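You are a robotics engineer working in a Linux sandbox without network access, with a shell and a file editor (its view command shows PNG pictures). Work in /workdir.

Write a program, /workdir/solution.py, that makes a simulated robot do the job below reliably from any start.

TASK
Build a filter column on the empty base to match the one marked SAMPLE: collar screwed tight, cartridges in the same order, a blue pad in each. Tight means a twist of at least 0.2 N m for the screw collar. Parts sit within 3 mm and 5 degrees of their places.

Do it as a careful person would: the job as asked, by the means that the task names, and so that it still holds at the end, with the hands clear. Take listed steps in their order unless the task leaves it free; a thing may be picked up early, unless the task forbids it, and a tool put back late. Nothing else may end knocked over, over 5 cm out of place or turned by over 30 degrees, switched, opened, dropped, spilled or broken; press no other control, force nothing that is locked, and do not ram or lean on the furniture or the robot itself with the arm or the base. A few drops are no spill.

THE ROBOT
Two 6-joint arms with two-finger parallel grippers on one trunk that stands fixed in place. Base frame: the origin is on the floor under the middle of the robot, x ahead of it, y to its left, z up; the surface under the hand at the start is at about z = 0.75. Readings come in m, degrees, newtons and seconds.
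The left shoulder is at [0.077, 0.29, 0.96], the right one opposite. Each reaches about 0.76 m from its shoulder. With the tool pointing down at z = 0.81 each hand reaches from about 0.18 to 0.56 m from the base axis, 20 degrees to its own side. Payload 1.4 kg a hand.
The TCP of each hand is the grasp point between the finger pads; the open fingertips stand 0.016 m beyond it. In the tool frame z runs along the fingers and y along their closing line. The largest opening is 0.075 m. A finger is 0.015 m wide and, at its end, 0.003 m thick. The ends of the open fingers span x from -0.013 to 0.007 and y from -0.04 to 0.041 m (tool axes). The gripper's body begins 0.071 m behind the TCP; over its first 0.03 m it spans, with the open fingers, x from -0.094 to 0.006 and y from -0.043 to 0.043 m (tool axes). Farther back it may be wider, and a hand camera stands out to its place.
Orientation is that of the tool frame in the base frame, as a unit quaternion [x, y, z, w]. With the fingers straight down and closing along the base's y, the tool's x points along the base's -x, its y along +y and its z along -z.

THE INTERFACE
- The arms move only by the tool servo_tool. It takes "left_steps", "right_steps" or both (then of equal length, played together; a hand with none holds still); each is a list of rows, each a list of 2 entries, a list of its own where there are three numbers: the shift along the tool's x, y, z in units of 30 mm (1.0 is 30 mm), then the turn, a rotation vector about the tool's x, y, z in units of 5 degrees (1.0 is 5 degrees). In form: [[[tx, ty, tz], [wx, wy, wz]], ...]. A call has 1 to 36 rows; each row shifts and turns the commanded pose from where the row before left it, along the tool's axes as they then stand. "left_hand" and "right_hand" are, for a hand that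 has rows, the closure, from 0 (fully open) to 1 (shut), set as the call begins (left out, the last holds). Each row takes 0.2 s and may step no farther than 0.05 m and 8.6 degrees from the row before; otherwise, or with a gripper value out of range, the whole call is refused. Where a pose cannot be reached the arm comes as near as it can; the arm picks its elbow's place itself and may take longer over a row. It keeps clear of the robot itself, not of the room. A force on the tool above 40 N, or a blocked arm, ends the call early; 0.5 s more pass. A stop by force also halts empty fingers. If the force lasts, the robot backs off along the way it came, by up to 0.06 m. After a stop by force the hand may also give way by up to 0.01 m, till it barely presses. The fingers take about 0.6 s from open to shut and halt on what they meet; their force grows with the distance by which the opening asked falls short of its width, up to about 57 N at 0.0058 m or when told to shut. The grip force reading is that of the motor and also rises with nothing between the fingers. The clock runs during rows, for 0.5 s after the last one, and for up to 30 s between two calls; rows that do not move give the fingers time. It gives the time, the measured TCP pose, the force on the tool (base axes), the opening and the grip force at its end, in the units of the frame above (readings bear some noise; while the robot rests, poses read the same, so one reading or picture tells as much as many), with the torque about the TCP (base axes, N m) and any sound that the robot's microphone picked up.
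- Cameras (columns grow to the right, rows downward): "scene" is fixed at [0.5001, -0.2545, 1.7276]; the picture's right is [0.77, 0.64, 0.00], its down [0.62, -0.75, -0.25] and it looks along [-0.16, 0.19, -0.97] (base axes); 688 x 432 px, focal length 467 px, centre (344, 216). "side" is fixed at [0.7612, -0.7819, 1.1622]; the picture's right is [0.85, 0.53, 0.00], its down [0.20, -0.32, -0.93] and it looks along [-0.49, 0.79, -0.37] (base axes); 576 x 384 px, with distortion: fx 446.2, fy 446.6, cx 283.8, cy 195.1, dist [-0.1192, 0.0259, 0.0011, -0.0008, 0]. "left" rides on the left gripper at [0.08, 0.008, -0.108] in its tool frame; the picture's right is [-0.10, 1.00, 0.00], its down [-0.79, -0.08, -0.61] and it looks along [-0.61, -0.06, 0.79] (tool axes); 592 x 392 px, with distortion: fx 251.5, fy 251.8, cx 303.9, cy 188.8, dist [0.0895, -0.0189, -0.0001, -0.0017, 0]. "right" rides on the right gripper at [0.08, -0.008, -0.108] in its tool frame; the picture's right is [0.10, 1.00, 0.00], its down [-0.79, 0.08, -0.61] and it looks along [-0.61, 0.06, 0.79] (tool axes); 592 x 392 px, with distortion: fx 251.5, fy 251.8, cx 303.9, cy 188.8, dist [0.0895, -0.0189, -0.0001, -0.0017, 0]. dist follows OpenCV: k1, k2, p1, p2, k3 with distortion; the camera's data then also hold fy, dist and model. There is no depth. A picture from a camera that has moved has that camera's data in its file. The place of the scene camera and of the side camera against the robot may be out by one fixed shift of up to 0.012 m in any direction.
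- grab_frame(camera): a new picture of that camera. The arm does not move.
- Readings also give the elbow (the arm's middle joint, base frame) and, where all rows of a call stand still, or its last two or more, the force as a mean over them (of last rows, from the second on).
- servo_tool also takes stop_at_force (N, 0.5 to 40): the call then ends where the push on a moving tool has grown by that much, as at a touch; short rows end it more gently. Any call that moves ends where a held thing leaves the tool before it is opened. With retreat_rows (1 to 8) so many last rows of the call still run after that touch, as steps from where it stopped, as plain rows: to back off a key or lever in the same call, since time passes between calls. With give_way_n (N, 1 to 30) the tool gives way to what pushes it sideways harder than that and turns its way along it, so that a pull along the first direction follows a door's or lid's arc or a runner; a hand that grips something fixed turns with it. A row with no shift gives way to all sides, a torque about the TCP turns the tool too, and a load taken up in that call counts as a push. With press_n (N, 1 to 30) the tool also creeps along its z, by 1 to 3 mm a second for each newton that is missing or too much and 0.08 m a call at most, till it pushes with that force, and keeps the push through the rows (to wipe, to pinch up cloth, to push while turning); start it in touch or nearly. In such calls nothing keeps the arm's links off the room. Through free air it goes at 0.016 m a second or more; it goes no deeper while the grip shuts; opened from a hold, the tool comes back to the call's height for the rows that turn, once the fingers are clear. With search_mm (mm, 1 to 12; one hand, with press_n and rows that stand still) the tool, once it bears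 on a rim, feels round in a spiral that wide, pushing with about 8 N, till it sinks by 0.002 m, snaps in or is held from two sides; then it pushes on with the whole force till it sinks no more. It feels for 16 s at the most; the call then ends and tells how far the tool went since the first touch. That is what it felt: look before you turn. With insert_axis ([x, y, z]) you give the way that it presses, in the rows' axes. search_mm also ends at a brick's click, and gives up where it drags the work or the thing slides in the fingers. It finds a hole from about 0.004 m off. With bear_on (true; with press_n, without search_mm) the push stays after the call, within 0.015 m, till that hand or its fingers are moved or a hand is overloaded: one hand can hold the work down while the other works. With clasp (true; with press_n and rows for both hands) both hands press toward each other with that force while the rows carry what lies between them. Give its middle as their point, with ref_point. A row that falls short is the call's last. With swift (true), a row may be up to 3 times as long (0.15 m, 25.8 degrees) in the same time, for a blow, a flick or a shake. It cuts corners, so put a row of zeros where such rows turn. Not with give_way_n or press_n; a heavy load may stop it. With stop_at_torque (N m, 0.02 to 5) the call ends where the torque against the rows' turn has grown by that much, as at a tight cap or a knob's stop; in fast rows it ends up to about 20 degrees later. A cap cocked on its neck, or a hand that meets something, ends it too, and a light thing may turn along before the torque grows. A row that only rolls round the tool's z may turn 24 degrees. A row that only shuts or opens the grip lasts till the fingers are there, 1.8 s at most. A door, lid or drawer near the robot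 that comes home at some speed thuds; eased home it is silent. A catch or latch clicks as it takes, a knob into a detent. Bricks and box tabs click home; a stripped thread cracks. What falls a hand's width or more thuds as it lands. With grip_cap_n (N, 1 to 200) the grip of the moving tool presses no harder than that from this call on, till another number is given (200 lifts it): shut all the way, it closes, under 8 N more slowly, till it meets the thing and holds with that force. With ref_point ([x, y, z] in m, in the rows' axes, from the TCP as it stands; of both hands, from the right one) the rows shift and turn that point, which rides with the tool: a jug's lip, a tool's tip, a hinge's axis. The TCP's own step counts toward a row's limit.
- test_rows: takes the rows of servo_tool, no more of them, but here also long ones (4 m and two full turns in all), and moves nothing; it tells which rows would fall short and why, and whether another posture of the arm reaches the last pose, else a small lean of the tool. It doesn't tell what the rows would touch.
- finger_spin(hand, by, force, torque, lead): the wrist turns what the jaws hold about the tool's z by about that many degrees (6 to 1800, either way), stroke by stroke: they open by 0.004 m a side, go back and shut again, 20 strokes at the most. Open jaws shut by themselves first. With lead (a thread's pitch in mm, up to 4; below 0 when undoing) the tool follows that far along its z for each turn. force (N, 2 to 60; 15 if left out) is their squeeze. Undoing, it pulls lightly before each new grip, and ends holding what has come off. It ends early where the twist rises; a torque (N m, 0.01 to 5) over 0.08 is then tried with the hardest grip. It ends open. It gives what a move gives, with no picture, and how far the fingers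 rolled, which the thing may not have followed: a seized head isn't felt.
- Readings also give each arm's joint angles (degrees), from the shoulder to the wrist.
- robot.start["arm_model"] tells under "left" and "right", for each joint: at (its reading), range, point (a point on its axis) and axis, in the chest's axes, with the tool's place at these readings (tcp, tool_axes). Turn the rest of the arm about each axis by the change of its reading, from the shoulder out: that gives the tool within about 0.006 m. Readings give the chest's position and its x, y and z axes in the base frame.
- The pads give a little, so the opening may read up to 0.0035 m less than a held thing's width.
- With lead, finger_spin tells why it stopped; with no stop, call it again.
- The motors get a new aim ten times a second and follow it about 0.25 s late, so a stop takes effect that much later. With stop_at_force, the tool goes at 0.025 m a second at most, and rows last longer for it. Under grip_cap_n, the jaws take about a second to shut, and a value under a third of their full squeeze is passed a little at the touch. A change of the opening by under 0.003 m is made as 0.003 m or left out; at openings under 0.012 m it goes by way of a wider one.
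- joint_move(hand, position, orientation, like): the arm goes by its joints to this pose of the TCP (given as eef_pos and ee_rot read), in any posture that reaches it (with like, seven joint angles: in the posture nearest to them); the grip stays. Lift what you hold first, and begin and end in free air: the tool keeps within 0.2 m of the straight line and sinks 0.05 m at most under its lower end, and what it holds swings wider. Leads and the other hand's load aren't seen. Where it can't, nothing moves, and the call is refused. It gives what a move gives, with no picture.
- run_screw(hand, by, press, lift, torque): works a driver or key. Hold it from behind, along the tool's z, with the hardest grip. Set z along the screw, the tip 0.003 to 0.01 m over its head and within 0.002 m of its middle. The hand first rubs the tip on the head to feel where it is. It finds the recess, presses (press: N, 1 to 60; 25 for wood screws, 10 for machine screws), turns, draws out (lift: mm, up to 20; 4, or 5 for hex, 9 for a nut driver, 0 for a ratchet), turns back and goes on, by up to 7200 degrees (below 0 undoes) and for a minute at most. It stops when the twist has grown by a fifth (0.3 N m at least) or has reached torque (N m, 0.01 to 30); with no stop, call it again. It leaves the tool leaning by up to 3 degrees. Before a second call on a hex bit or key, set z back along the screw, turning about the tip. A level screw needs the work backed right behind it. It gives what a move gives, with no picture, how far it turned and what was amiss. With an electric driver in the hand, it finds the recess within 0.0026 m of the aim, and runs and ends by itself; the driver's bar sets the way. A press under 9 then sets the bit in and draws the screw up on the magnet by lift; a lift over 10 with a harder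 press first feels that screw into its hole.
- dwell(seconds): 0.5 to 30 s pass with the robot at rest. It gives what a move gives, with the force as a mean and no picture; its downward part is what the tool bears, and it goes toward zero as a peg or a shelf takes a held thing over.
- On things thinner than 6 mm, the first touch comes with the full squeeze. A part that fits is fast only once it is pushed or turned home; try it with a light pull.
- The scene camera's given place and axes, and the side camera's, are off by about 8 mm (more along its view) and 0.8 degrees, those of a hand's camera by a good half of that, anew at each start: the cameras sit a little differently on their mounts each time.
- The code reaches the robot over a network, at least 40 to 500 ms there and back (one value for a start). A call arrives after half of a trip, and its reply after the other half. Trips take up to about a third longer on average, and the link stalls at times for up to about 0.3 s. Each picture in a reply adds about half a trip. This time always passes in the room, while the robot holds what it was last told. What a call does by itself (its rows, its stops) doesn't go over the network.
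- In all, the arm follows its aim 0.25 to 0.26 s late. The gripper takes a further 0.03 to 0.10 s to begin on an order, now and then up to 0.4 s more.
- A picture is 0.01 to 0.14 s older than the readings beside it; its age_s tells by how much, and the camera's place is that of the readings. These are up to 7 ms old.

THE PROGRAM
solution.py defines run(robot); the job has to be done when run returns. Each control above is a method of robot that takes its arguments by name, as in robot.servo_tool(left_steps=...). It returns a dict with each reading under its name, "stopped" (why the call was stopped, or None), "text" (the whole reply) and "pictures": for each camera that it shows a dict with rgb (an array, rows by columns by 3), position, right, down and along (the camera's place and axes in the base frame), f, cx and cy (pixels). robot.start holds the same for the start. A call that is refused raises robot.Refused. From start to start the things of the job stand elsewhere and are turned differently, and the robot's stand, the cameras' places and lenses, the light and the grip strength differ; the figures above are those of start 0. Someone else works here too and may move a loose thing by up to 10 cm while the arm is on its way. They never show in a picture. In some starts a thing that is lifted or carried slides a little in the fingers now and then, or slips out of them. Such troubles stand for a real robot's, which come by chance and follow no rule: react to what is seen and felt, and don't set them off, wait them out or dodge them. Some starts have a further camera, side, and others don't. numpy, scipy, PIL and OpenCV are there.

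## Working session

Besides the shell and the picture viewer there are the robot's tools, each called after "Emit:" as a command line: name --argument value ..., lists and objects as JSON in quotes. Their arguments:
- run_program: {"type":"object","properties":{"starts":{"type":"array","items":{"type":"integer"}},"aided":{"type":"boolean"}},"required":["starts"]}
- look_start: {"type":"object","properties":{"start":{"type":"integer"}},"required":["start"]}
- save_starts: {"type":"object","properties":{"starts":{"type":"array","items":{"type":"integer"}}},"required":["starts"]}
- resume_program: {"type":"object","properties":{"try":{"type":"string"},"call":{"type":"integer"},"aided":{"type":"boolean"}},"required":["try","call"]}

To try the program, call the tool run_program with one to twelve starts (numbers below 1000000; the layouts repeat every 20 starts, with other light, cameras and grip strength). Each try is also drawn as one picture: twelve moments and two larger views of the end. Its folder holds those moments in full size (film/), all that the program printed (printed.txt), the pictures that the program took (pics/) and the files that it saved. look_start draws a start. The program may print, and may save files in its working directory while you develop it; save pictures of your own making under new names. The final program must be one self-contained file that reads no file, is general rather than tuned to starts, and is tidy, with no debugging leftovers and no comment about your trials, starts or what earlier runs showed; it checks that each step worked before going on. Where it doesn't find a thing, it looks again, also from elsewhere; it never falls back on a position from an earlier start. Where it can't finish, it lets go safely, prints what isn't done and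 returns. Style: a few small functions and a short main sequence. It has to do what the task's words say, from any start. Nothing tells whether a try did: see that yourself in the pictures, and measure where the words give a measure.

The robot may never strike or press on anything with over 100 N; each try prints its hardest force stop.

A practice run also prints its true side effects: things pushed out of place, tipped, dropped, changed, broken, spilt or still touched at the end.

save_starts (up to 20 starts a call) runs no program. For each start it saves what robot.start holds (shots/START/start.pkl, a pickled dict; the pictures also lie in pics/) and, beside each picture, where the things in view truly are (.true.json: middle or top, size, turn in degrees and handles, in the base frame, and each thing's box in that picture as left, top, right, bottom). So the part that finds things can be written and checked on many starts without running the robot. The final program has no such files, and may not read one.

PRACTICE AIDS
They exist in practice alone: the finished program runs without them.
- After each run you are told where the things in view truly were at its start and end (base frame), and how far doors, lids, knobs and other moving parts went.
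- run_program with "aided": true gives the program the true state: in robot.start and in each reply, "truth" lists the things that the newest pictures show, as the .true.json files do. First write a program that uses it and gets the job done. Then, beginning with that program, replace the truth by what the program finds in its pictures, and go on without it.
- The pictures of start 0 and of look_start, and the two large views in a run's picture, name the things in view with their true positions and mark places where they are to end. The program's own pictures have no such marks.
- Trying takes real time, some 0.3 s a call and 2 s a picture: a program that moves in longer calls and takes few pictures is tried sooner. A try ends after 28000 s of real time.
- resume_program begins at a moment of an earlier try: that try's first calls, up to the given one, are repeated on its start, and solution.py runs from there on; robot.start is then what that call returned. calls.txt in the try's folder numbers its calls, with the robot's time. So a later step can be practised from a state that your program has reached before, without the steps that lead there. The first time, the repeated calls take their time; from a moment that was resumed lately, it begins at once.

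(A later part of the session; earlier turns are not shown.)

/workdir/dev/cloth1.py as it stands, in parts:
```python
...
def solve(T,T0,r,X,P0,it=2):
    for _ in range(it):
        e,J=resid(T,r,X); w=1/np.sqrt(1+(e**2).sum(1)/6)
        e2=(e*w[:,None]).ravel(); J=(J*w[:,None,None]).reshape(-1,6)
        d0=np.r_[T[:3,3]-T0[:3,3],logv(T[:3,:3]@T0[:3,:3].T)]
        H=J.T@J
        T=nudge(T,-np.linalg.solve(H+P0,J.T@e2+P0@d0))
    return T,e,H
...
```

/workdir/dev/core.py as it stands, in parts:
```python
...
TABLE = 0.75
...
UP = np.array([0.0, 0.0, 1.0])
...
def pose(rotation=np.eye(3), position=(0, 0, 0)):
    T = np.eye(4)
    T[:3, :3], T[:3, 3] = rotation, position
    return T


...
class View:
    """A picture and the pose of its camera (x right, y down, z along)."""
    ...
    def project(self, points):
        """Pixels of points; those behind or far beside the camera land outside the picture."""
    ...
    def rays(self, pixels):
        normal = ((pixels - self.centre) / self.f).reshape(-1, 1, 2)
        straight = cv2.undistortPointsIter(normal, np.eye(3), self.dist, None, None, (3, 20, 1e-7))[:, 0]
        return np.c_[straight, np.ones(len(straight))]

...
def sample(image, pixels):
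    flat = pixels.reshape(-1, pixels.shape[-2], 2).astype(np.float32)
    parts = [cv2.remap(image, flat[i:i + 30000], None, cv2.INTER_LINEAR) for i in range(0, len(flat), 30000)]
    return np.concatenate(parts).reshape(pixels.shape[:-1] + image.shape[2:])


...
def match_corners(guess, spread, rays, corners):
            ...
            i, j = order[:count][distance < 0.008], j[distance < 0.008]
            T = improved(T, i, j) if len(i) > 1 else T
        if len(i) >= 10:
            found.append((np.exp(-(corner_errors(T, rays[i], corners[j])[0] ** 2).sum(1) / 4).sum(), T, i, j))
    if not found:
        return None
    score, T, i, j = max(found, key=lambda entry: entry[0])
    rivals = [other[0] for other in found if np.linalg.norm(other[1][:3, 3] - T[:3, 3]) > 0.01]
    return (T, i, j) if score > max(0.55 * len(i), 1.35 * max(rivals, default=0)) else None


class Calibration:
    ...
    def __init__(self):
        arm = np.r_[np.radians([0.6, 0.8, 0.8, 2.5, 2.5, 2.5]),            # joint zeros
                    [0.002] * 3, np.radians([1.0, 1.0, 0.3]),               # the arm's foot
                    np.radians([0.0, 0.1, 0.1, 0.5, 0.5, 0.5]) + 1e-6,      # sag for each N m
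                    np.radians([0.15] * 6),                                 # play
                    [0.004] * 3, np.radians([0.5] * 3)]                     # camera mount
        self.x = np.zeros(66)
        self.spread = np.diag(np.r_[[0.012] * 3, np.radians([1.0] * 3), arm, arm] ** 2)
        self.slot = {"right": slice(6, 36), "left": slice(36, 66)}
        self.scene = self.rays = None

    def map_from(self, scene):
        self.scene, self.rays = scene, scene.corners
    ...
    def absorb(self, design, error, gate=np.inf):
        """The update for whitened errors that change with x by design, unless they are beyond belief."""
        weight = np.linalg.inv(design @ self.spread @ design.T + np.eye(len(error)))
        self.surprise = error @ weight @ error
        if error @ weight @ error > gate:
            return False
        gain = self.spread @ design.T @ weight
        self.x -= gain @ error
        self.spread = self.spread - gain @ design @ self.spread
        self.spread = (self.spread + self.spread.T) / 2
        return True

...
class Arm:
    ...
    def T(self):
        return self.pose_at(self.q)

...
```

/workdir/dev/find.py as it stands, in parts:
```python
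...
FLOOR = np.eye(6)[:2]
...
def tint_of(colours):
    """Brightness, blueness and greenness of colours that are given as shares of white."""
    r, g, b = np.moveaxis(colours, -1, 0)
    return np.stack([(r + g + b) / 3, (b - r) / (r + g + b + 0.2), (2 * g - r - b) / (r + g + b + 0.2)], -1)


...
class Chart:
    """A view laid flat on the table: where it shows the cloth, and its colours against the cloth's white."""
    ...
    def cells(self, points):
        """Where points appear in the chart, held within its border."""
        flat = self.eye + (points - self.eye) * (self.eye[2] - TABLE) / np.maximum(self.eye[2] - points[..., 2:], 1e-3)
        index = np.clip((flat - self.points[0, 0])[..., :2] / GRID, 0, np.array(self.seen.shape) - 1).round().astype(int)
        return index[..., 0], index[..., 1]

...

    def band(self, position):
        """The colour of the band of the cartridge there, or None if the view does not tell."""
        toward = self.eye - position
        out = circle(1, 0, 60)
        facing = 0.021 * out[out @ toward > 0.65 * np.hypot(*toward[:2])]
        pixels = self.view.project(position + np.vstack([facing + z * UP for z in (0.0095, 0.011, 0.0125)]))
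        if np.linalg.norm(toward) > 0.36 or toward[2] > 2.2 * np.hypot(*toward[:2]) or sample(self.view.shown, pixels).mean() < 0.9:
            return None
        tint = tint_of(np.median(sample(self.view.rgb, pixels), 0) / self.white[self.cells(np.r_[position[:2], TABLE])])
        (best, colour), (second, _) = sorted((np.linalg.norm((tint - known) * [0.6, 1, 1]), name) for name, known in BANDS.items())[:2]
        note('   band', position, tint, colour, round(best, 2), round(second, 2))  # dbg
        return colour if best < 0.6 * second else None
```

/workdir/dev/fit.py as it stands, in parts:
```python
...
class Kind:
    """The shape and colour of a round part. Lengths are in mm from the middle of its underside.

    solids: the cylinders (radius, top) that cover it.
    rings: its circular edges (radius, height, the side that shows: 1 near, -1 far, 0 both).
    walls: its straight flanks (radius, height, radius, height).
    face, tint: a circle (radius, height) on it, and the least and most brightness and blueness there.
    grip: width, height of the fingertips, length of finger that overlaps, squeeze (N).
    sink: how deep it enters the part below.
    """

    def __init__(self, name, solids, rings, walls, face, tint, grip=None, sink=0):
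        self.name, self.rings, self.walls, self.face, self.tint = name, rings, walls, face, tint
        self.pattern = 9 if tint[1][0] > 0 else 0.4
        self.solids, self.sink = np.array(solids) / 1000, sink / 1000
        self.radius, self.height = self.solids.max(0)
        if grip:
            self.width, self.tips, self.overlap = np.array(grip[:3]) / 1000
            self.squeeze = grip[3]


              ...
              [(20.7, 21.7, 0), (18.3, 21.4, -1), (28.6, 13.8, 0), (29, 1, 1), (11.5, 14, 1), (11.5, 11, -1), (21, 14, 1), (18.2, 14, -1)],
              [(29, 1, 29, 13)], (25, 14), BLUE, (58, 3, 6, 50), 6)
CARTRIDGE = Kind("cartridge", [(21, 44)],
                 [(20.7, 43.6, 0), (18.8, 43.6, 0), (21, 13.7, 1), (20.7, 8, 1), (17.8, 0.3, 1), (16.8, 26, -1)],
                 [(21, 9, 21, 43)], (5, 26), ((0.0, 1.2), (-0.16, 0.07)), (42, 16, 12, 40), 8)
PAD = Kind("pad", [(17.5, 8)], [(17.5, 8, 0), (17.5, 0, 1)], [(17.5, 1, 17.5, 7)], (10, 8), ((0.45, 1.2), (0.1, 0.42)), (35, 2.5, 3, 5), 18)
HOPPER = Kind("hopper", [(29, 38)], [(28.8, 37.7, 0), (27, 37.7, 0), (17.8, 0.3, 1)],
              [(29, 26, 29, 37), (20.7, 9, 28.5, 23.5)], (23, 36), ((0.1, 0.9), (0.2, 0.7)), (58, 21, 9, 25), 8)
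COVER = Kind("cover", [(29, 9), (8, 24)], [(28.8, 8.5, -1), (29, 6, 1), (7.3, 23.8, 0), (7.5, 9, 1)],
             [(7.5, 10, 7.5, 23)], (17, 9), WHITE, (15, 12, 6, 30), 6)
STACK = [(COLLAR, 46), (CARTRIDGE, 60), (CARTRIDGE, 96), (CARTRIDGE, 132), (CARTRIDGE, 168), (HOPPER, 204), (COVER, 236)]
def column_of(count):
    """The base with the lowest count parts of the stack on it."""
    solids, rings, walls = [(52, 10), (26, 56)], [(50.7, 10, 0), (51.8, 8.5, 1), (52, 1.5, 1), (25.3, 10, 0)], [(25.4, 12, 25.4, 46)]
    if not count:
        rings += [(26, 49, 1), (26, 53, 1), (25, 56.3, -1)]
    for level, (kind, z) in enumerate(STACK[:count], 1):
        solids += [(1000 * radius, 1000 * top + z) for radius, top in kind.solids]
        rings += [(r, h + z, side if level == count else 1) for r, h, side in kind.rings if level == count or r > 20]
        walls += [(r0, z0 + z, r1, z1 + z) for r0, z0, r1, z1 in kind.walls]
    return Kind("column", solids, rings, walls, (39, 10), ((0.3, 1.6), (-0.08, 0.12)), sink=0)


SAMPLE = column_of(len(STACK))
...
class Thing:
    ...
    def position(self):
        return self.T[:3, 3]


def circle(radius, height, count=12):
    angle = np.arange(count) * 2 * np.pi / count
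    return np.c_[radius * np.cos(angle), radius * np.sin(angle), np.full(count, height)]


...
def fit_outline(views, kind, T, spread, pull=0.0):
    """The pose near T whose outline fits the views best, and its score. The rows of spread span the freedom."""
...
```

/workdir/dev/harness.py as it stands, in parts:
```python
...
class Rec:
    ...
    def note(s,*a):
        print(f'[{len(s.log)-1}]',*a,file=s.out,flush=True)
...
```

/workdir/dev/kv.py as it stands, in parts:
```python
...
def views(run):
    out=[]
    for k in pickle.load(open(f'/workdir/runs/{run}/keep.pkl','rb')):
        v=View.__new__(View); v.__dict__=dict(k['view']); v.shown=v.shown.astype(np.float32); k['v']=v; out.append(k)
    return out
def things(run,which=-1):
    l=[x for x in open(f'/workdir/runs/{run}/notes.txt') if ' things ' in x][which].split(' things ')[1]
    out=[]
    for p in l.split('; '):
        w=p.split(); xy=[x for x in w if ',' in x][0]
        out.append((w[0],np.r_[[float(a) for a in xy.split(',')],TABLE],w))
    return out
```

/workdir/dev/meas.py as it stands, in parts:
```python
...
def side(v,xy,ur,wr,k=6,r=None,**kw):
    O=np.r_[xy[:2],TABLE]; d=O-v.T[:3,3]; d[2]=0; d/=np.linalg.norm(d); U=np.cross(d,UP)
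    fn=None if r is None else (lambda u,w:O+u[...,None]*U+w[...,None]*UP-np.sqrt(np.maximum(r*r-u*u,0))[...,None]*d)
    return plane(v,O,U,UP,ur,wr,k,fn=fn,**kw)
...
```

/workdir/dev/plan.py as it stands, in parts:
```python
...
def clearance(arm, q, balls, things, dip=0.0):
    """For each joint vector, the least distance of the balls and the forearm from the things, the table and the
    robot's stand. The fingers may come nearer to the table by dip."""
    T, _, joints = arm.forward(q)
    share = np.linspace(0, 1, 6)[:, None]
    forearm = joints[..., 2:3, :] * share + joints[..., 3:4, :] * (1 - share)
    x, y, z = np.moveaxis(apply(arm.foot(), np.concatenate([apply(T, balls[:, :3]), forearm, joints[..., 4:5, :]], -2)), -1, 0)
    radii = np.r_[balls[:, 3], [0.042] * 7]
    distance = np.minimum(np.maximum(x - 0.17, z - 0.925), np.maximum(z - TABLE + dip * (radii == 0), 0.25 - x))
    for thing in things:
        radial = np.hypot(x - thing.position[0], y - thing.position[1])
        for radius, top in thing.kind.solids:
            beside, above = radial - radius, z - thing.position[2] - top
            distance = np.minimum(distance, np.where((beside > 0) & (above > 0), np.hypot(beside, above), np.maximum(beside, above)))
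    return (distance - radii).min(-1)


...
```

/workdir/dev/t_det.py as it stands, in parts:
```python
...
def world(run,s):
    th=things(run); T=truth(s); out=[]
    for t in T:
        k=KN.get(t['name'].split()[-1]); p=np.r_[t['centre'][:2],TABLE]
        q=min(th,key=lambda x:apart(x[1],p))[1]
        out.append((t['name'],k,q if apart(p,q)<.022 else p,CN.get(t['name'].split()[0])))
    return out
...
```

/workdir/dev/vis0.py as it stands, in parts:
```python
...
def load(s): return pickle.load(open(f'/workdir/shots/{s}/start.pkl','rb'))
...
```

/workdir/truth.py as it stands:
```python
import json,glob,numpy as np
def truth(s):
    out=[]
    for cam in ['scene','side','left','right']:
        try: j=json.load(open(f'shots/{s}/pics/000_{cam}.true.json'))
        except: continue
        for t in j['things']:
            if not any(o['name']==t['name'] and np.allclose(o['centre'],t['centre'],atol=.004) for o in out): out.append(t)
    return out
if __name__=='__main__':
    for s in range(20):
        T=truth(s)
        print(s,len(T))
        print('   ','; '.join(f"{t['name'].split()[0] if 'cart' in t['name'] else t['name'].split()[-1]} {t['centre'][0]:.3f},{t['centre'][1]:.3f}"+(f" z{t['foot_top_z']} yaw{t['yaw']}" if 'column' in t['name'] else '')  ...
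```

View /tmp/a.png

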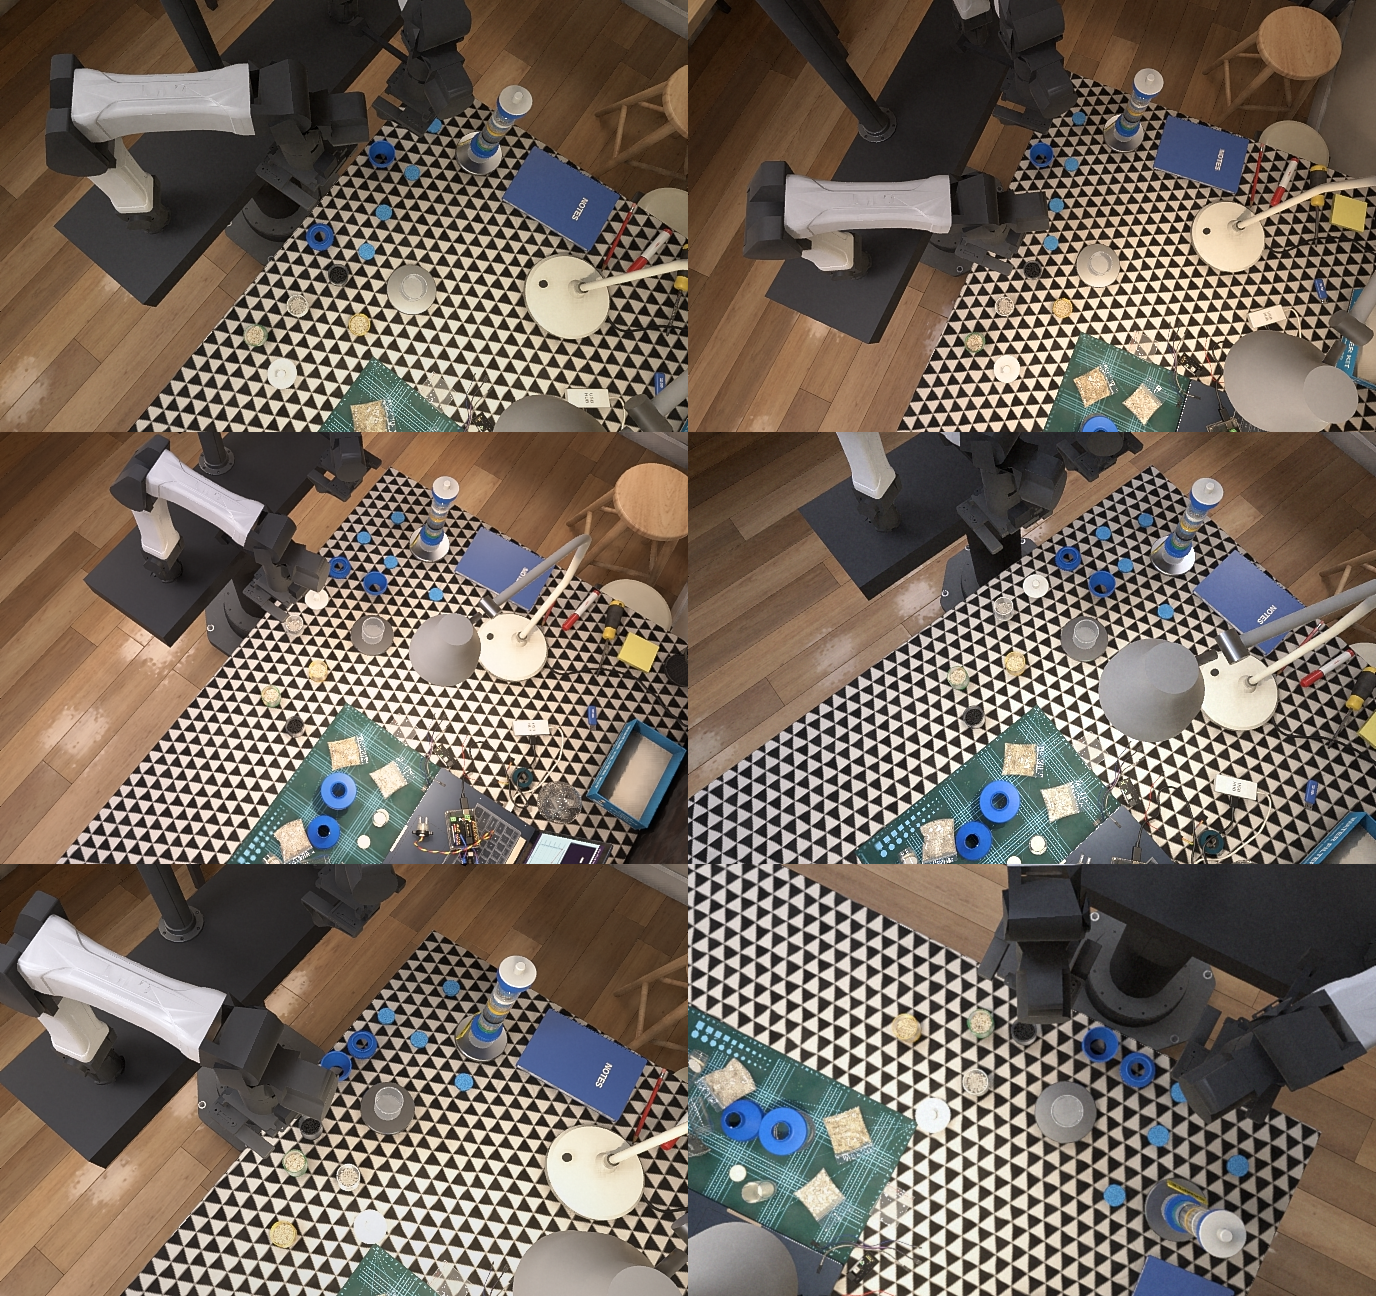

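```bash
cd /workdir/dev; python3 - <<'E'
from core import *
import pickle
def tri(obs):
    A=0;b=0
    for s,p in obs:
        v=View(pickle.load(open(f'../shots/{s}/start.pkl','rb'))['pictures']['scene']); d=v.T[:3,:3]@v.rays(np.array([p],float))[0]; d/=np.linalg.norm(d); M=np.eye(3)-np.outer(d,d); A=A+M; b=b+M@v.T[:3,3]
    return np.linalg.solve(A,b)
print(tri([(19,(446,217)),(39,(463,257))]),tri([(0,(548,440)),(20,(592,383))]))
print(tri([(19,(458,202)),(39,(484,243))]))
E
```

```text
[ 0.67610127 -0.18661837  1.0695699 ] [ 0.67215111 -0.22072066  1.32867821]
[ 0.67276262 -0.10040546  0.96084421]
```

Emit:
save_starts --starts '[59,79,99,119]'

```text
shots/59: start.pkl, pics/000_scene.true.json, pics/000_right.true.json, pics/000_left.true.json, pics/000_side.true.json
shots/79: start.pkl, pics/000_scene.true.json, pics/000_right.true.json, pics/000_left.true.json, pics/000_side.true.json
shots/99: start.pkl, pics/000_scene.true.json, pics/000_right.true.json, pics/000_left.true.json, pics/000_side.true.json
shots/119: start.pkl, pics/000_scene.true.json, pics/000_right.true.json, pics/000_left.true.json, pics/000_side.true.json
```

```bash
cd /workdir; python3 - <<'E'
import cv2,numpy as np,json
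ims=[]
for s in (59,79,99,119):
    im=cv2.imread(f'shots/{s}/pics/000_scene.png'); ims.append(im); j=json.load(open(f'shots/{s}/pics/000_scene.json')); print(s,{k:np.round(v,2).tolist() for k,v in j.items() if k in('position','f')})
cv2.imwrite('/tmp/a.png',np.vstack([np.hstack(ims[i:i+2]) for i in (0,2)]))
E
```

```text
59 {'position': [0.53, -0.34, 1.89], 'f': 374.6}
79 {'position': [0.6, -0.37, 1.81], 'f': 432.1}
99 {'position': [0.62, -0.4, 1.86], 'f': 482.6}
119 {'position': [0.73, -0.41, 1.76], 'f': 593.5}
```

View /tmp/a.png

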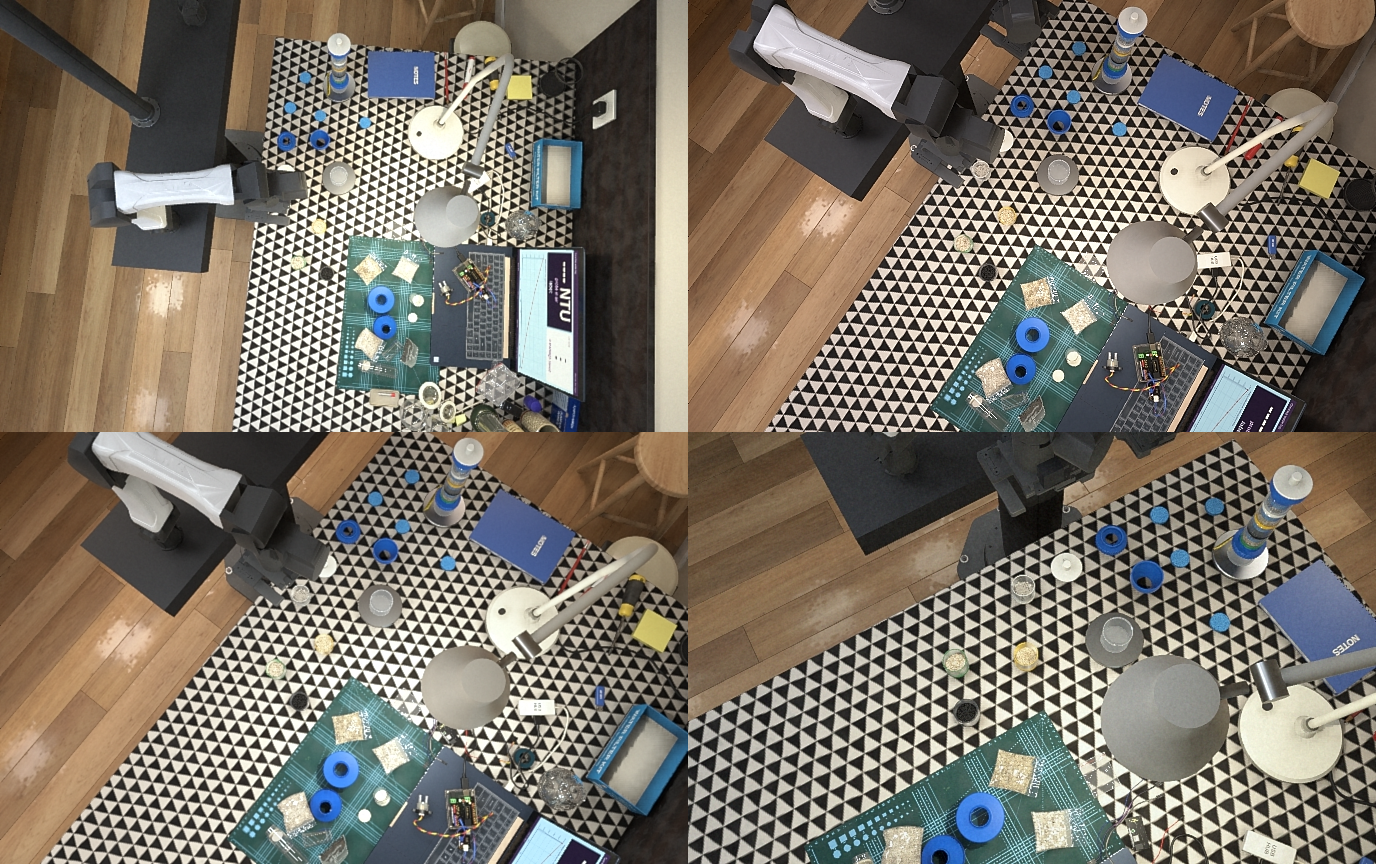

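```bash
cd /workdir/dev; python3 - <<'E'
from core import *
import pickle
def tri(obs):
    A=0;b=0
    for s,p in obs:
        v=View(pickle.load(open(f'../shots/{s}/start.pkl','rb'))['pictures']['scene']); d=v.T[:3,:3]@v.rays(np.array([p],float))[0]; d/=np.linalg.norm(d); M=np.eye(3)-np.outer(d,d); A=A+M; b=b+M@v.T[:3,3]
    return np.linalg.solve(A,b)
print(tri([(19,(446,217)),(39,(463,257)),(59,(447,215)),(79,(463,262)),(99,(466,254)),(119,(476,285))]))
import sys,os; os.chdir('/workdir'); sys.path.append('.')
from truth import truth
P={}
for s in range(20):
    for t in truth(s): P.setdefault(t['name'],[]).append(t['centre'][:2])
for k,v in P.items(): print(k,np.min(v,0).round(2),np.max(v,0).round(2))
E
```

```text
[ 0.69606846 -0.26597123  1.28047615]
column base [ 0.48 -0.17] [0.64 0.05]
quartz cartridge [ 0.35 -0.46] [ 0.56 -0.2 ]
strainer pad [ 0.31 -0.24] [0.67 0.37]
carbon cartridge [ 0.34 -0.41] [0.57 0.04]
porcelain cartridge [ 0.37 -0.46] [ 0.56 -0.04]
granite cartridge [ 0.36 -0.45] [0.58 0.04]
filling hopper [ 0.32 -0.3 ] [0.62 0.18]
dust cover [ 0.35 -0.38] [ 0.59 -0.  ]
screw collar [ 0.32 -0.24] [0.53 0.09]
sample column [0.47 0.09] [0.6 0.3]
porcelain sand sachet [ 0.62 -0.39] [ 0.68 -0.29]
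small bag [ 0.7  -0.27] [ 0.7  -0.27]
jar lid [ 0.66 -0.47] [ 0.66 -0.47]
```

```bash
cd /workdir/dev; cat old/x0.py e8.py e9.py 2>/dev/null | cut -c1-260
```

```text
KEEP=[]
PARK=np.radians([-50,-10,125,45,90,0])
def guess(a,T):
    w=apply(T,np.array([[-.044,0,-.22]]))[...,0,:]-a.points[0]; h=np.arctan2(w[...,1],w[...,0]); q=np.zeros(h.shape+(6,))+np.radians([0,-10,80,50,90,0]); q[...,0]=h*np.sign(a.axes[0,2]); return q
def goto(a,T,things,balls=None,opening=None):
    q,ok=a.joints_for(T,guess(a,T)); assert ok,T
    p=route(a,q,hand_shape(a.gap) if balls is None else balls,things); assert p is not None
    s=a.follow(p,opening)
    if s: note('goto',s)
def look(a,tag=''):
    v=a.look(); d=offset(v.T,a.camera_pose(v)[0])
    if not v.located or a.calibration.surprise>30: note('look',tag,v.located,a.calibration.surprise,a.rest[:3,3]*1000)
    b=hand_shape(a.gap); tool=v.T@np.linalg.inv(a.lens); f=b[b[:,3]==0][:,:3]
    for side in (-1,1): v.hide(apply(tool,f[f[:,1]*side>0]))
    v.hide(apply(tool,np.r_[f[f[:,2]<-.05],f[f[:,2]<-.05]-[0,0,.04]]))
    KEEP.append((tag,a.name,{**v.__dict__,'edges':{},'shown':v.shown.copy()},a.T,a.gap)); return v
def step(a,T,share=.5,**kw):
    q=a.joints_for(T,a.q)[0]; m=a.aims_for([q],share)[0]; return a.send([(m+a.aim)/2,m],**kw)
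def settle(a,T,point=np.zeros(3),tol=.0006,tries=8,ztol=.001):
    for n in range(tries+1):
        e=apply(a.T,point)-apply(T,point)
        if np.hypot(*e[:2])<tol and abs(e[2])<ztol or n==tries: break
        a.steer(T,point)
    note('settle',n,e*1000,np.degrees(offset(a.T,T)[3:]))
def slide(a,T,stp=.006,opening=None):
    s=a.follow(a.line(T,stp),opening)
    if s: note('slide',s)
def grip(a,opening,cap=None):
    a.send([a.aim]*4,opening,**({'grip_cap_n':cap} if cap else {})); note('grip',opening,a.gap,a.reply[a.name+'_finger_force'],a.reply['stopped'])
def prelude(robot):
    cal=Calibration(); arms={h:Arm(robot,h,cal) for h in HANDS}; R,L=arms['right'],arms['left']
    for a in arms.values():
        a.follow(a.sweep(np.r_[a.q[0],PARK[1:]])); a.follow(a.sweep(PARK))
    sc=View(robot.grab_frame(camera='scene')['pictures']['scene']); cal.map_from(sc)
    P=lambda k,x,y,c=None:Thing(k,[x,y,TABLE],c)
    things=[P('base',.541,-.086),P('collar',.322,-.116),P('cartridge',.351,-.353),P('cartridge',.406,-.158),P('cartridge',.5,-.211),P('cartridge',.38,-.257),
            P('pad',.42,-.079),P('pad',.397,.012),P('pad',.391,.125),P('pad',.362,.249),P('hopper',.316,.109),P('cover',.437,-.379),P('sample',.482,.254)]
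    for y,p,x in [(0,5,[.33,-.3,.95]),(60,20,[.4,-.25,.92]),(-20,25,[.4,-.15,.9]),(30,35,[.55,-.2,.95]),(70,15,[.4,-.4,1.0]),(10,15,[.35,-.2,.86])]:
        goto(R,pose(tool_axes(y,p),x),things); look(R,'cal')
    return cal,R,L,things
def held_at(axes,pos,point): return pose(axes,pos-axes@point)
XY=np.eye(6)[:2]

def wide(v,thing,reach=.11):
    g=np.mgrid[-reach:reach:.002,-reach:reach:.002].reshape(2,-1).T; ch=np.c_[g,np.zeros((len(g),4))]
    sc=outline_scores(v,thing.kind,thing.T,ch,1.6); T,s=fit_outline([v],thing.kind,nudged(thing.T,ch[np.argmax(sc)]),XY*.003)
    note('wide',thing.kind,(T[:3,3]-thing.position)*1000,s); thing.T=T

def wrench(a): return np.array(a.reply[a.name+'_contact_force']),np.array(a.reply[a.name+'_torque'])
GRIPS={'collar':(.058,.003,.006,30),'cartridge':(.042,.016,.012,20),'pad':(.035,.003,.003,8),'hopper':(.058,.022,.008,20),'cover':(.015,.012,.006,20)}
def inhand(a,th,hold,tag='held'):
    v=look(a,tag+' '+th.kind); tool=v.T@np.linalg.inv(a.lens); sp=np.zeros((4,6)); sp[:3,:3]=np.eye(3)*.0015; sp[3,3:]=tool[:3,1]*.03
    T,s=fit_outline([v],th.kind,tool@hold,sp,.02); new=np.linalg.inv(tool)@T; note(tag,th.kind,new[:3,3]*1000,'%.2f'%s,'tilt',np.degrees(T[:2,2])); v.hide(apply(T,outline(th.kind,apply(np.linalg.inv(T),v.T[:3,3]))[0])); return new,v
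def pick(a,th,things,yaw,pitch):
    w,low,d,F=GRIPS[th.kind]; ax=tool_axes(yaw,pitch); pt=np.array([.002,0,.016-d]); h=low+d*np.cos(np.radians(pitch))+.005*np.sin(np.radians(pitch)); H=SHAPES[th.kind][-1][1]
    op=min(.075,w+.025); vs=[]
    for y,p,dz in ((yaw-30,max(pitch-20,10),.075),(yaw,pitch,.035)):
        goto(a,held_at(tool_axes(y,p),th.position+(H+dz)*UP,pt),things); vs.append(look(a,'see '+th.kind)); wide(vs[-1],th,.11 if len(vs)==1 and th.kind in('collar','cover','hopper') else .02)
    G=held_at(ax,th.position+h*UP,pt)
    slide(a,raised(G,H-low+.008),.005,op); settle(a,raised(G,H-low+.006),pt,.0015,3,.004); slide(a,raised(G,.005),.004); settle(a,G,pt); vs.append(look(a,'pre '+th.kind))
    th.T,s=fit_outline(vs[-2:],th.kind,th.T,XY*.002)
    grip(a,0,F); hold=np.linalg.inv(a.T)@th.T; note('expected',hold[:3,3]*1000); hold,_=inhand(a,th,hold,'gripped')
    slide(a,raised(G,.06)); things.remove(th); hold,_=inhand(a,th,hold); return hold
def upright(hold,yaw,pos):
    up=hold[:3,2]; return held_at(tool_axes(yaw,np.degrees(np.arctan2(-up[0],-up[2]))),pos,hold[:3,3])
def carry(a,th,hold,things,top,yaw,z,miss=(0,0,0)):
    balls=np.vstack([hand_shape(a.gap),part_shape(th.kind,hold)]); H=top.position[2]+SHAPES[top.kind][-1][1]; at=lambda z:upright(hold,yaw,np.r_[top.position[:2],z]+miss)
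    goto(a,at(H+.035),things,balls); hold,v=inhand(a,th,hold)
    if top.kind=='base': wide(v,top,.01)
    else: T,s=fit_outline([v],top.kind,top.T,XY*.003); note('top',(T[:3,3]-top.position)*1000,s)
    slide(a,at(H+.01),.004); settle(a,at(H+.005),hold[:3,3],ztol=.002); hold,v=inhand(a,th,hold)
    T,s=fit_outline([v],top.kind,top.T,XY*.002); note('top',(T[:3,3]-top.position)*1000,s)
    goal=np.r_[top.position[:2],TABLE+z]; err=lambda:(apply(a.T,hold[:3,3])-goal)*1000; zz=apply(a.T,hold[:3,3])[2]
    while zz>goal[2]-.004:
        zz-=.002; a.steer(at(max(zz,apply(a.T,hold[:3,3])[2]-.003)),hold[:3,3]); note(' down',err(),wrench(a)[0],np.degrees(a.aim-a.reading))
    return hold,err
def push(a,hold,err,forces):
    for F in forces:
        a.press([a.q]*5,hold[:3,3],F); note(' push',F,err(),wrench(a)[0],a.reply['stopped'],a.reply['text'].count('ound'))
def leave(a,th,things,top,z):
    grip(a,min(.075,GRIPS[th.kind][0]+.02)); look(a,'left '+th.kind); slide(a,raised(a.T,.06)); v=look(a,'left '+th.kind)
    th.T=pose(position=np.r_[top.position[:2],TABLE+z]); T,s=fit_outline([v],th.kind,th.T,np.eye(6)[:3]*.002); note('placed',th.kind,(T[:3,3]-th.position)*1000,s); things.append(th)
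def experiment(robot):
  try:
    cal,R,L,things=prelude(robot); base,collar,c1,c2,c3,c4,p1,p2,p3,p4,hopper,cover,_=things
    for y,p,dz in ((20,20,.11),(60,30,.10),(20,40,.08)):
        goto(R,pose(tool_axes(y,p),base.position+dz*UP),things); wide(look(R,'base'),base)
    cal.fix_map(); P=30
    hold=pick(R,collar,things,30,P); hold,err=carry(R,collar,hold,things,base,60,.048); pt=hold[:3,3]
    at=lambda y,z:upright(hold,y,np.r_[base.position[:2],z]); z=apply(R.T,pt)[2]; base_t=[]; done=False
    for k in range(9):
        F=4 if k<4 else 18
        R.press([R.q]*4,pt,F)
        for y0 in range(60,-40,-20):
            path=R.joints_for(np.array([at(y,min(z,apply(R.T,pt)[2])) for y in np.linspace(y0,y0-20,6)[1:]]),R.q)[0]
            R.press(path,pt,F); note(' turn',y0-20,err(),*wrench(R),np.degrees(R.aim-R.strain-R.reading)[3:],R.reply['stopped'])
            if wrench(R)[1][2]>.55: done=True; break
        R.press([R.q]*4,pt,0); grip(R,.075)
        if done: break
        R.follow(R.joints_for(np.array([at(y,z+.004) for y in np.linspace(-40,60,21)[1:]]),R.q)[0])
        v=look(R,'stroke'); collar.T,s=fit_outline([v],'collar',pose(position=np.r_[base.position[:2],z]),np.eye(6)[:3]*.002); B,sb=fit_outline([v],'base',base.T,XY*.002)
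        note('collar',(collar.position-base.position)*1000,s,'base',(B[:3,3]-base.position)*1000,sb); z=collar.position[2]; base.T=B
        settle(R,at(60,z),pt,.001,4,.0015); grip(R,0)
    leave(R,collar,things,base,.046); wide(look(R,'base'),base,.02); collar.T[:2,3]=base.position[:2]
    hold=pick(R,c1,things,0,P); hold,err=carry(R,c1,hold,things,collar,25,.060); push(R,hold,err,(5,10,15,20,0))
    inhand(R,c1,hold,'pushed'); leave(R,c1,things,collar,.060)
    hold=pick(R,p1,things,30,P); hold,err=carry(R,p1,hold,things,c1,25,.104); leave(R,p1,things,c1,.086)
    hold=pick(R,c3,things,10,P); hold,err=carry(R,c3,hold,things,c1,25,.096,miss=(.002,0,0)); push(R,hold,err,(5,10,15,20,0))
    inhand(R,c3,hold,'pushed'); leave(R,c3,things,c1,.096)
  finally: pickle.dump(KEEP,open('keep.pkl','wb'))
def experiment(robot):
  try:
    cal,R,L,things=prelude(robot); base,collar,c1,c2,c3,c4,p1,p2,p3,p4,hopper,cover,_=things
    for y,p,dz in ((20,20,.11),(60,30,.10),(20,40,.08)):
        goto(R,pose(tool_axes(y,p),base.position+dz*UP),things); wide(look(R,'base'),base)
    cal.fix_map(); P=30
    hold=pick(R,collar,things,30,P); hold,err=carry(R,collar,hold,things,base,60,.048); pt=hold[:3,3]
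    at=lambda y,z:upright(hold,y,np.r_[base.position[:2],z]); z=apply(R.T,pt)[2]; base_t=[]; done=False
    for k in range(9):
        F=4 if k<4 else 18
        R.press([R.q]*4,pt,F)
        for y0 in range(60,-40,-20):
            path=R.joints_for(np.array([at(y,min(z,apply(R.T,pt)[2])) for y in np.linspace(y0,y0-20,6)[1:]]),R.q)[0]
            R.press(path,pt,F); note(' turn',y0-20,err(),*wrench(R),np.degrees(R.aim-R.strain-R.reading)[3:],R.reply['stopped'])
            if wrench(R)[1][2]>.55: done=True; break
        R.press([R.q]*4,pt,0); grip(R,.075)
        if done: break
        R.follow(R.joints_for(np.array([at(y,z+.004) for y in np.linspace(-40,60,21)[1:]]),R.q)[0])
        v=look(R,'stroke'); collar.T,s=fit_outline([v],'collar',pose(position=np.r_[base.position[:2],z]),np.eye(6)[:3]*.002); B,sb=fit_outline([v],'base',base.T,XY*.002)
        note('collar',(collar.position-base.position)*1000,s,'base',(B[:3,3]-base.position)*1000,sb); z=collar.position[2]; base.T=B
        settle(R,at(60,z),pt,.001,4,.0015); grip(R,0)
    leave(R,collar,things,base,.046); wide(look(R,'base'),base,.02); collar.T,s=fit_outline([View0(-1)],'collar',collar.T,XY*.003); base.T[:2,3]=collar.position[:2]
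    GRIPS['cartridge']=(.042,.016,.012,50)
    hold=pick(R,c1,things,0,P); hold,err=carry2(R,c1,hold,things,collar,25,.060); push2(R,hold,err,(3,6,9,12))
    inhand(R,c1,hold,'pushed'); leave(R,c1,things,collar,.060)
    hold=pick(R,p1,things,30,P); hold,err=carry2(R,p1,hold,things,c1,25,.102); leave(R,p1,things,c1,.086)
    hold=pick(R,c3,things,10,P); hold,err=carry2(R,c3,hold,things,c1,25,.096,miss=(0,.002,0)); push2(R,hold,err,(3,6,9,12))
    inhand(R,c3,hold,'pushed'); leave(R,c3,things,c1,.096)
  finally: pickle.dump(KEEP,open('keep.pkl','wb'))
def View0(i):
    v=View.__new__(View); v.__dict__=dict(KEEP[i][2]); return v
def carry2(a,th,hold,things,top,yaw,z,miss=(0,0,0)):
    balls=np.vstack([hand_shape(a.gap),part_shape(th.kind,hold)]); H=top.position[2]+SHAPES[top.kind][-1][1]; at=lambda z:upright(hold,yaw,np.r_[top.position[:2],z]+miss)
    goto(a,at(H+.035),things,balls); hold,v=inhand(a,th,hold)
    T,s=fit_outline([v],top.kind,top.T,XY*.003); note('top',(T[:3,3]-top.position)*1000,s)
    slide(a,at(H+.01),.004); settle(a,at(H+.007),hold[:3,3],tol=.001,tries=4,ztol=.004); hold,v=inhand(a,th,hold)
    T,s=fit_outline([v],top.kind,top.T,XY*.002); note('top',(T[:3,3]-top.position)*1000,s)
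    goal=np.r_[top.position[:2],TABLE+z]; err=lambda:(apply(a.T,hold[:3,3])-goal)*1000; zs=[99,99]
    for n in range(12):
        p=apply(a.T,hold[:3,3]); T=at(p[2]-.002)
        if p[2]<H+.0005: T[:2,3]+=p[:2]-top.position[:2]-np.array(miss[:2])
        a.steer(T,hold[:3,3]); note(' down',err(),wrench(a)[0][2],np.degrees(a.aim-a.reading)); zs.append(err()[2])
        if zs[-3]-zs[-1]<.7 and n>3 or zs[-1]<(0 if th.kind=='pad' else -2): break
    return hold,err
def push2(a,hold,err,forces):
    for F in forces+(0,):
        lead=np.radians([0,1.1*(F>0),0,0,0,0]); aim=a.reading+lead-F*a.jacobian_at(hold[:3,3],a.q)[2]/a.STIFFNESS
        a.send(np.linspace(a.aim,aim,6)[1:]); note(' push',F,err(),wrench(a)[0],a.reply['stopped'],[k for k in a.reply if 'ound' in k])
```

```bash
cd /workdir/dev; python3 - <<'E'
import re
def sub(f,a,b,n=1):
    s=open(f).read(); assert s.count(a)>=1,(f,a); open(f,'w').write(s.replace(a,b) if n==0 else s.replace(a,b,n))
# core
sub('core.py','''    return (T, i, j) if score > max(0.55 * len(i), 1.35 * max(rivals, default=0)) else None''',
'''    rival = max(rivals, default=np.inf if not vague else 0)
    sure = score > 0.55 * len(i) and (not rivals or score > 1.35 * rival) or score > max(0.3 * len(i), 1.6 * rival, 20)
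    return (T, i, j) if sure else None''')
sub('core.py','''        self.surprise = error @ weight @ error
''','''        self.surprise = error @ weight @ error  # dbg
''')
sub('core.py','''        self.scene = self.rays = None
''','''        self.scene = self.rays = None
        self.surprise = 0  # dbg
''')
# fit
sub('fit.py','''    sink: how deep it enters the part below.
''','''    sink: how deep it enters the part below.
    least: the score from which its outline counts as seen by a hand's camera.
''')
sub('fit.py','''face, tint, grip=None, sink=0):
        self.name, self.rings, self.walls, self.face, self.tint = name, rings, walls, face, tint
''','''face, tint, grip=None, sink=0, least=0.8):
        self.name, self.rings, self.walls, self.face, self.tint, self.least = name, rings, walls, face, tint, least
''')
sub('fit.py','(58, 3, 6, 50), 6)','(58, 3, 6, 50), 6, 1.35)')
sub('fit.py','(35, 2.5, 3, 5), 18)','(35, 2.5, 3, 5), 18, 1.4)')
sub('fit.py','(58, 21, 9, 25), 8)','(58, 21, 9, 25), 8, 1.8)')
sub('fit.py','(15, 12, 6, 30), 6)','(15, 12, 6, 30), 6, 0.95)')
sub('fit.py','((0.3, 1.6), (-0.08, 0.12)), sink=0)','((0.3, 1.6), (-0.08, 0.12)))')
# find
s=open('find.py').read()
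i=s.index('    def band(self')
s=s[:i]+'''    def band(self, position):
        """The colour of the band of the cartridge there, or None if the view does not tell."""
        toward = self.eye - position
        out = circle(1, 0, 72)
        facing = 0.021 * out[out @ toward > 0.35 * np.hypot(*toward[:2])]
        pixels = self.view.project(position + np.vstack([facing + z * UP for z in (0.0095, 0.011, 0.0125)]))
        if np.linalg.norm(toward) > 0.36 or toward[2] > 2.2 * np.hypot(*toward[:2]) or sample(self.view.shown, pixels).mean() < 0.9:
            return None
        bright, blue, green = tint_of(sample(self.view.rgb, pixels) / self.white[self.cells(np.r_[position[:2], TABLE])]).T
        note('   band', position, np.percentile(bright, [25, 50, 75]), np.median(blue).round(2), np.percentile(green, 70).round(2))  # dbg
        if np.median(blue) < -0.16:
            return "yellow"
        if np.percentile(green, 70) > 0.18:
            return "green"
        return "black" if np.percentile(bright, 25) < 0.32 else "white" if np.percentile(bright, 25) > 0.4 else None
'''
s=re.sub(r'BANDS = .*\n','',s)
open('find.py','w').write(s)
# plan
sub('plan.py','''the table and the
    robot's stand. The fingers may come nearer to the table by dip."""''','''the table, the
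    robot's stand and the space high over the table's far side. The fingers may come nearer to the table by dip."""''')
sub('plan.py','''    for thing in things:
        radial''','''    distance = np.minimum(distance, np.maximum(0.62 - x, 1.22 - z))
    for thing in things:
        radial''')
E
cat > t_band.py <<'E'
from t_det import *
R={}
for s in (2,14,18,24,27):
    run=f'015_start{s}'; W=world(run,s); S=things(run)[0][1]
    for k in views(run):
        v=k['v']
        if not k['hand'] or not v.located: continue
        c=Chart(v)
        L=[(p,col,'t') for n,kk,p,col in W if col]+[(S+z*UP/1000,col,'s') for z,col in zip((60,96,132,168),('green','black','yellow','white'))]
        for p,col,w in L:
            got=[]; find.note=lambda *a:got.append(a)
            if c.band(p) is None and not got: continue
            if w=='t': T,sc=fit_outline([v],CARTRIDGE,pose(position=p),FLOOR*.003); p=T[:3,3]
            else: T,sc=fit_outline([v],SAMPLE,pose(position=S),FLOOR*.003); p=p+T[:3,3]-S
            b=c.band(p); a=got[-1]
            R.setdefault((col,w),[]).append(np.r_[a[2],a[3],a[4]])
            if b!=col: print(s,k['call'],col,w,b,round(sc,2),R[col,w][-1].round(2),np.linalg.norm(p-c.eye).round(2))
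for k in sorted(R): print(k,len(R[k]),np.min(R[k],0).round(2),np.max(R[k],0).round(2))
E
python3 t_band.py
```

```text
2 7 green t None 1.35 [0.21 0.3  0.75 0.   0.  ] 0.36
2 36 black s white 1.31 [0.41 0.51 0.62 0.02 0.01] 0.26
2 40 black s None 1.28 [0.35 0.49 0.6  0.03 0.  ] 0.25
2 43 black s None 1.32 [0.32 0.5  0.6  0.04 0.  ] 0.26
14 20 black s None 1.22 [0.43 0.54 0.67 0.04 0.  ] 0.36
14 30 black s white 1.16 [0.4  0.57 0.72 0.05 0.01] 0.25
14 34 black s None 0.87 [0.36 0.5  0.65 0.03 0.03] 0.31
14 42 black s white 0.92 [0.41 0.54 0.65 0.03 0.01] 0.31
14 46 black s None 1.29 [0.36 0.58 0.7  0.02 0.01] 0.25
14 50 black s None 0.92 [0.37 0.54 0.67 0.03 0.02] 0.31
18 26 green s white 0.96 [0.41 0.59 0.69 0.12 0.17] 0.34
18 28 green s None 1.02 [0.38 0.54 0.67 0.12 0.18] 0.28
18 28 black s white 1.02 [0.42 0.61 0.75 0.02 0.  ] 0.25
18 31 black s None 1.18 [0.36 0.51 0.62 0.02 0.01] 0.32
18 37 black s white 1.21 [0.43 0.57 0.72 0.03 0.01] 0.32
18 40 black s white 1.23 [0.45 0.6  0.72 0.02 0.01] 0.25
18 43 black s None 1.19 [0.36 0.5  0.62 0.03 0.02] 0.31
24 24 black s white 1.22 [0.42 0.52 0.64 0.04 0.01] 0.3
24 34 black s None 1.14 [0.35 0.49 0.63 0.04 0.01] 0.31
24 42 black s None 1.17 [0.36 0.55 0.69 0.03 0.01] 0.31
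24 46 black s None 1.23 [0.34 0.55 0.69 0.03 0.01] 0.25
24 50 black s None 1.18 [0.36 0.54 0.71 0.03 0.01] 0.31
27 28 green s None 0.92 [0.33 0.57 0.84 0.12 0.17] 0.35
27 30 black s None 1.06 [0.33 0.54 0.8  0.03 0.  ] 0.26
27 33 black s white 1.33 [ 0.45  0.67  0.88  0.04 -0.  ] 0.26
27 39 black s white 1.35 [0.45 0.56 0.76 0.03 0.  ] 0.26
27 42 black s white 1.2 [0.47 0.61 0.71 0.03 0.01] 0.26
27 45 black s None 1.29 [0.37 0.55 0.75 0.04 0.01] 0.25
('black', 's') 35 [0.16 0.26 0.52 0.01 0.  ] [0.47 0.67 0.88 0.05 0.03]
('black', 't') 11 [ 0.1   0.12  0.17 -0.02  0.  ] [0.25 0.33 0.44 0.02 0.01]
('green', 's') 37 [0.29 0.33 0.53 0.1  0.17] [0.68 0.8  0.87 0.16 0.4 ]
('green', 't') 8 [0.21 0.3  0.36 0.   0.  ] [0.4  0.43 0.75 0.07 0.37]
('white', 's') 31 [ 0.51  0.57  0.67 -0.04  0.  ] [0.88 1.29 1.7  0.01 0.01]
('white', 't') 5 [ 0.5   0.6   0.67 -0.02 -0.01] [0.63 0.79 0.96 0.03 0.01]
('yellow', 's') 33 [ 0.4   0.45  0.49 -0.32  0.15] [ 0.55  0.85  1.21 -0.27  0.2 ]
('yellow', 't') 11 [ 0.26  0.29  0.39 -0.3   0.14] [ 0.51  0.56  0.64 -0.22  0.18]
```

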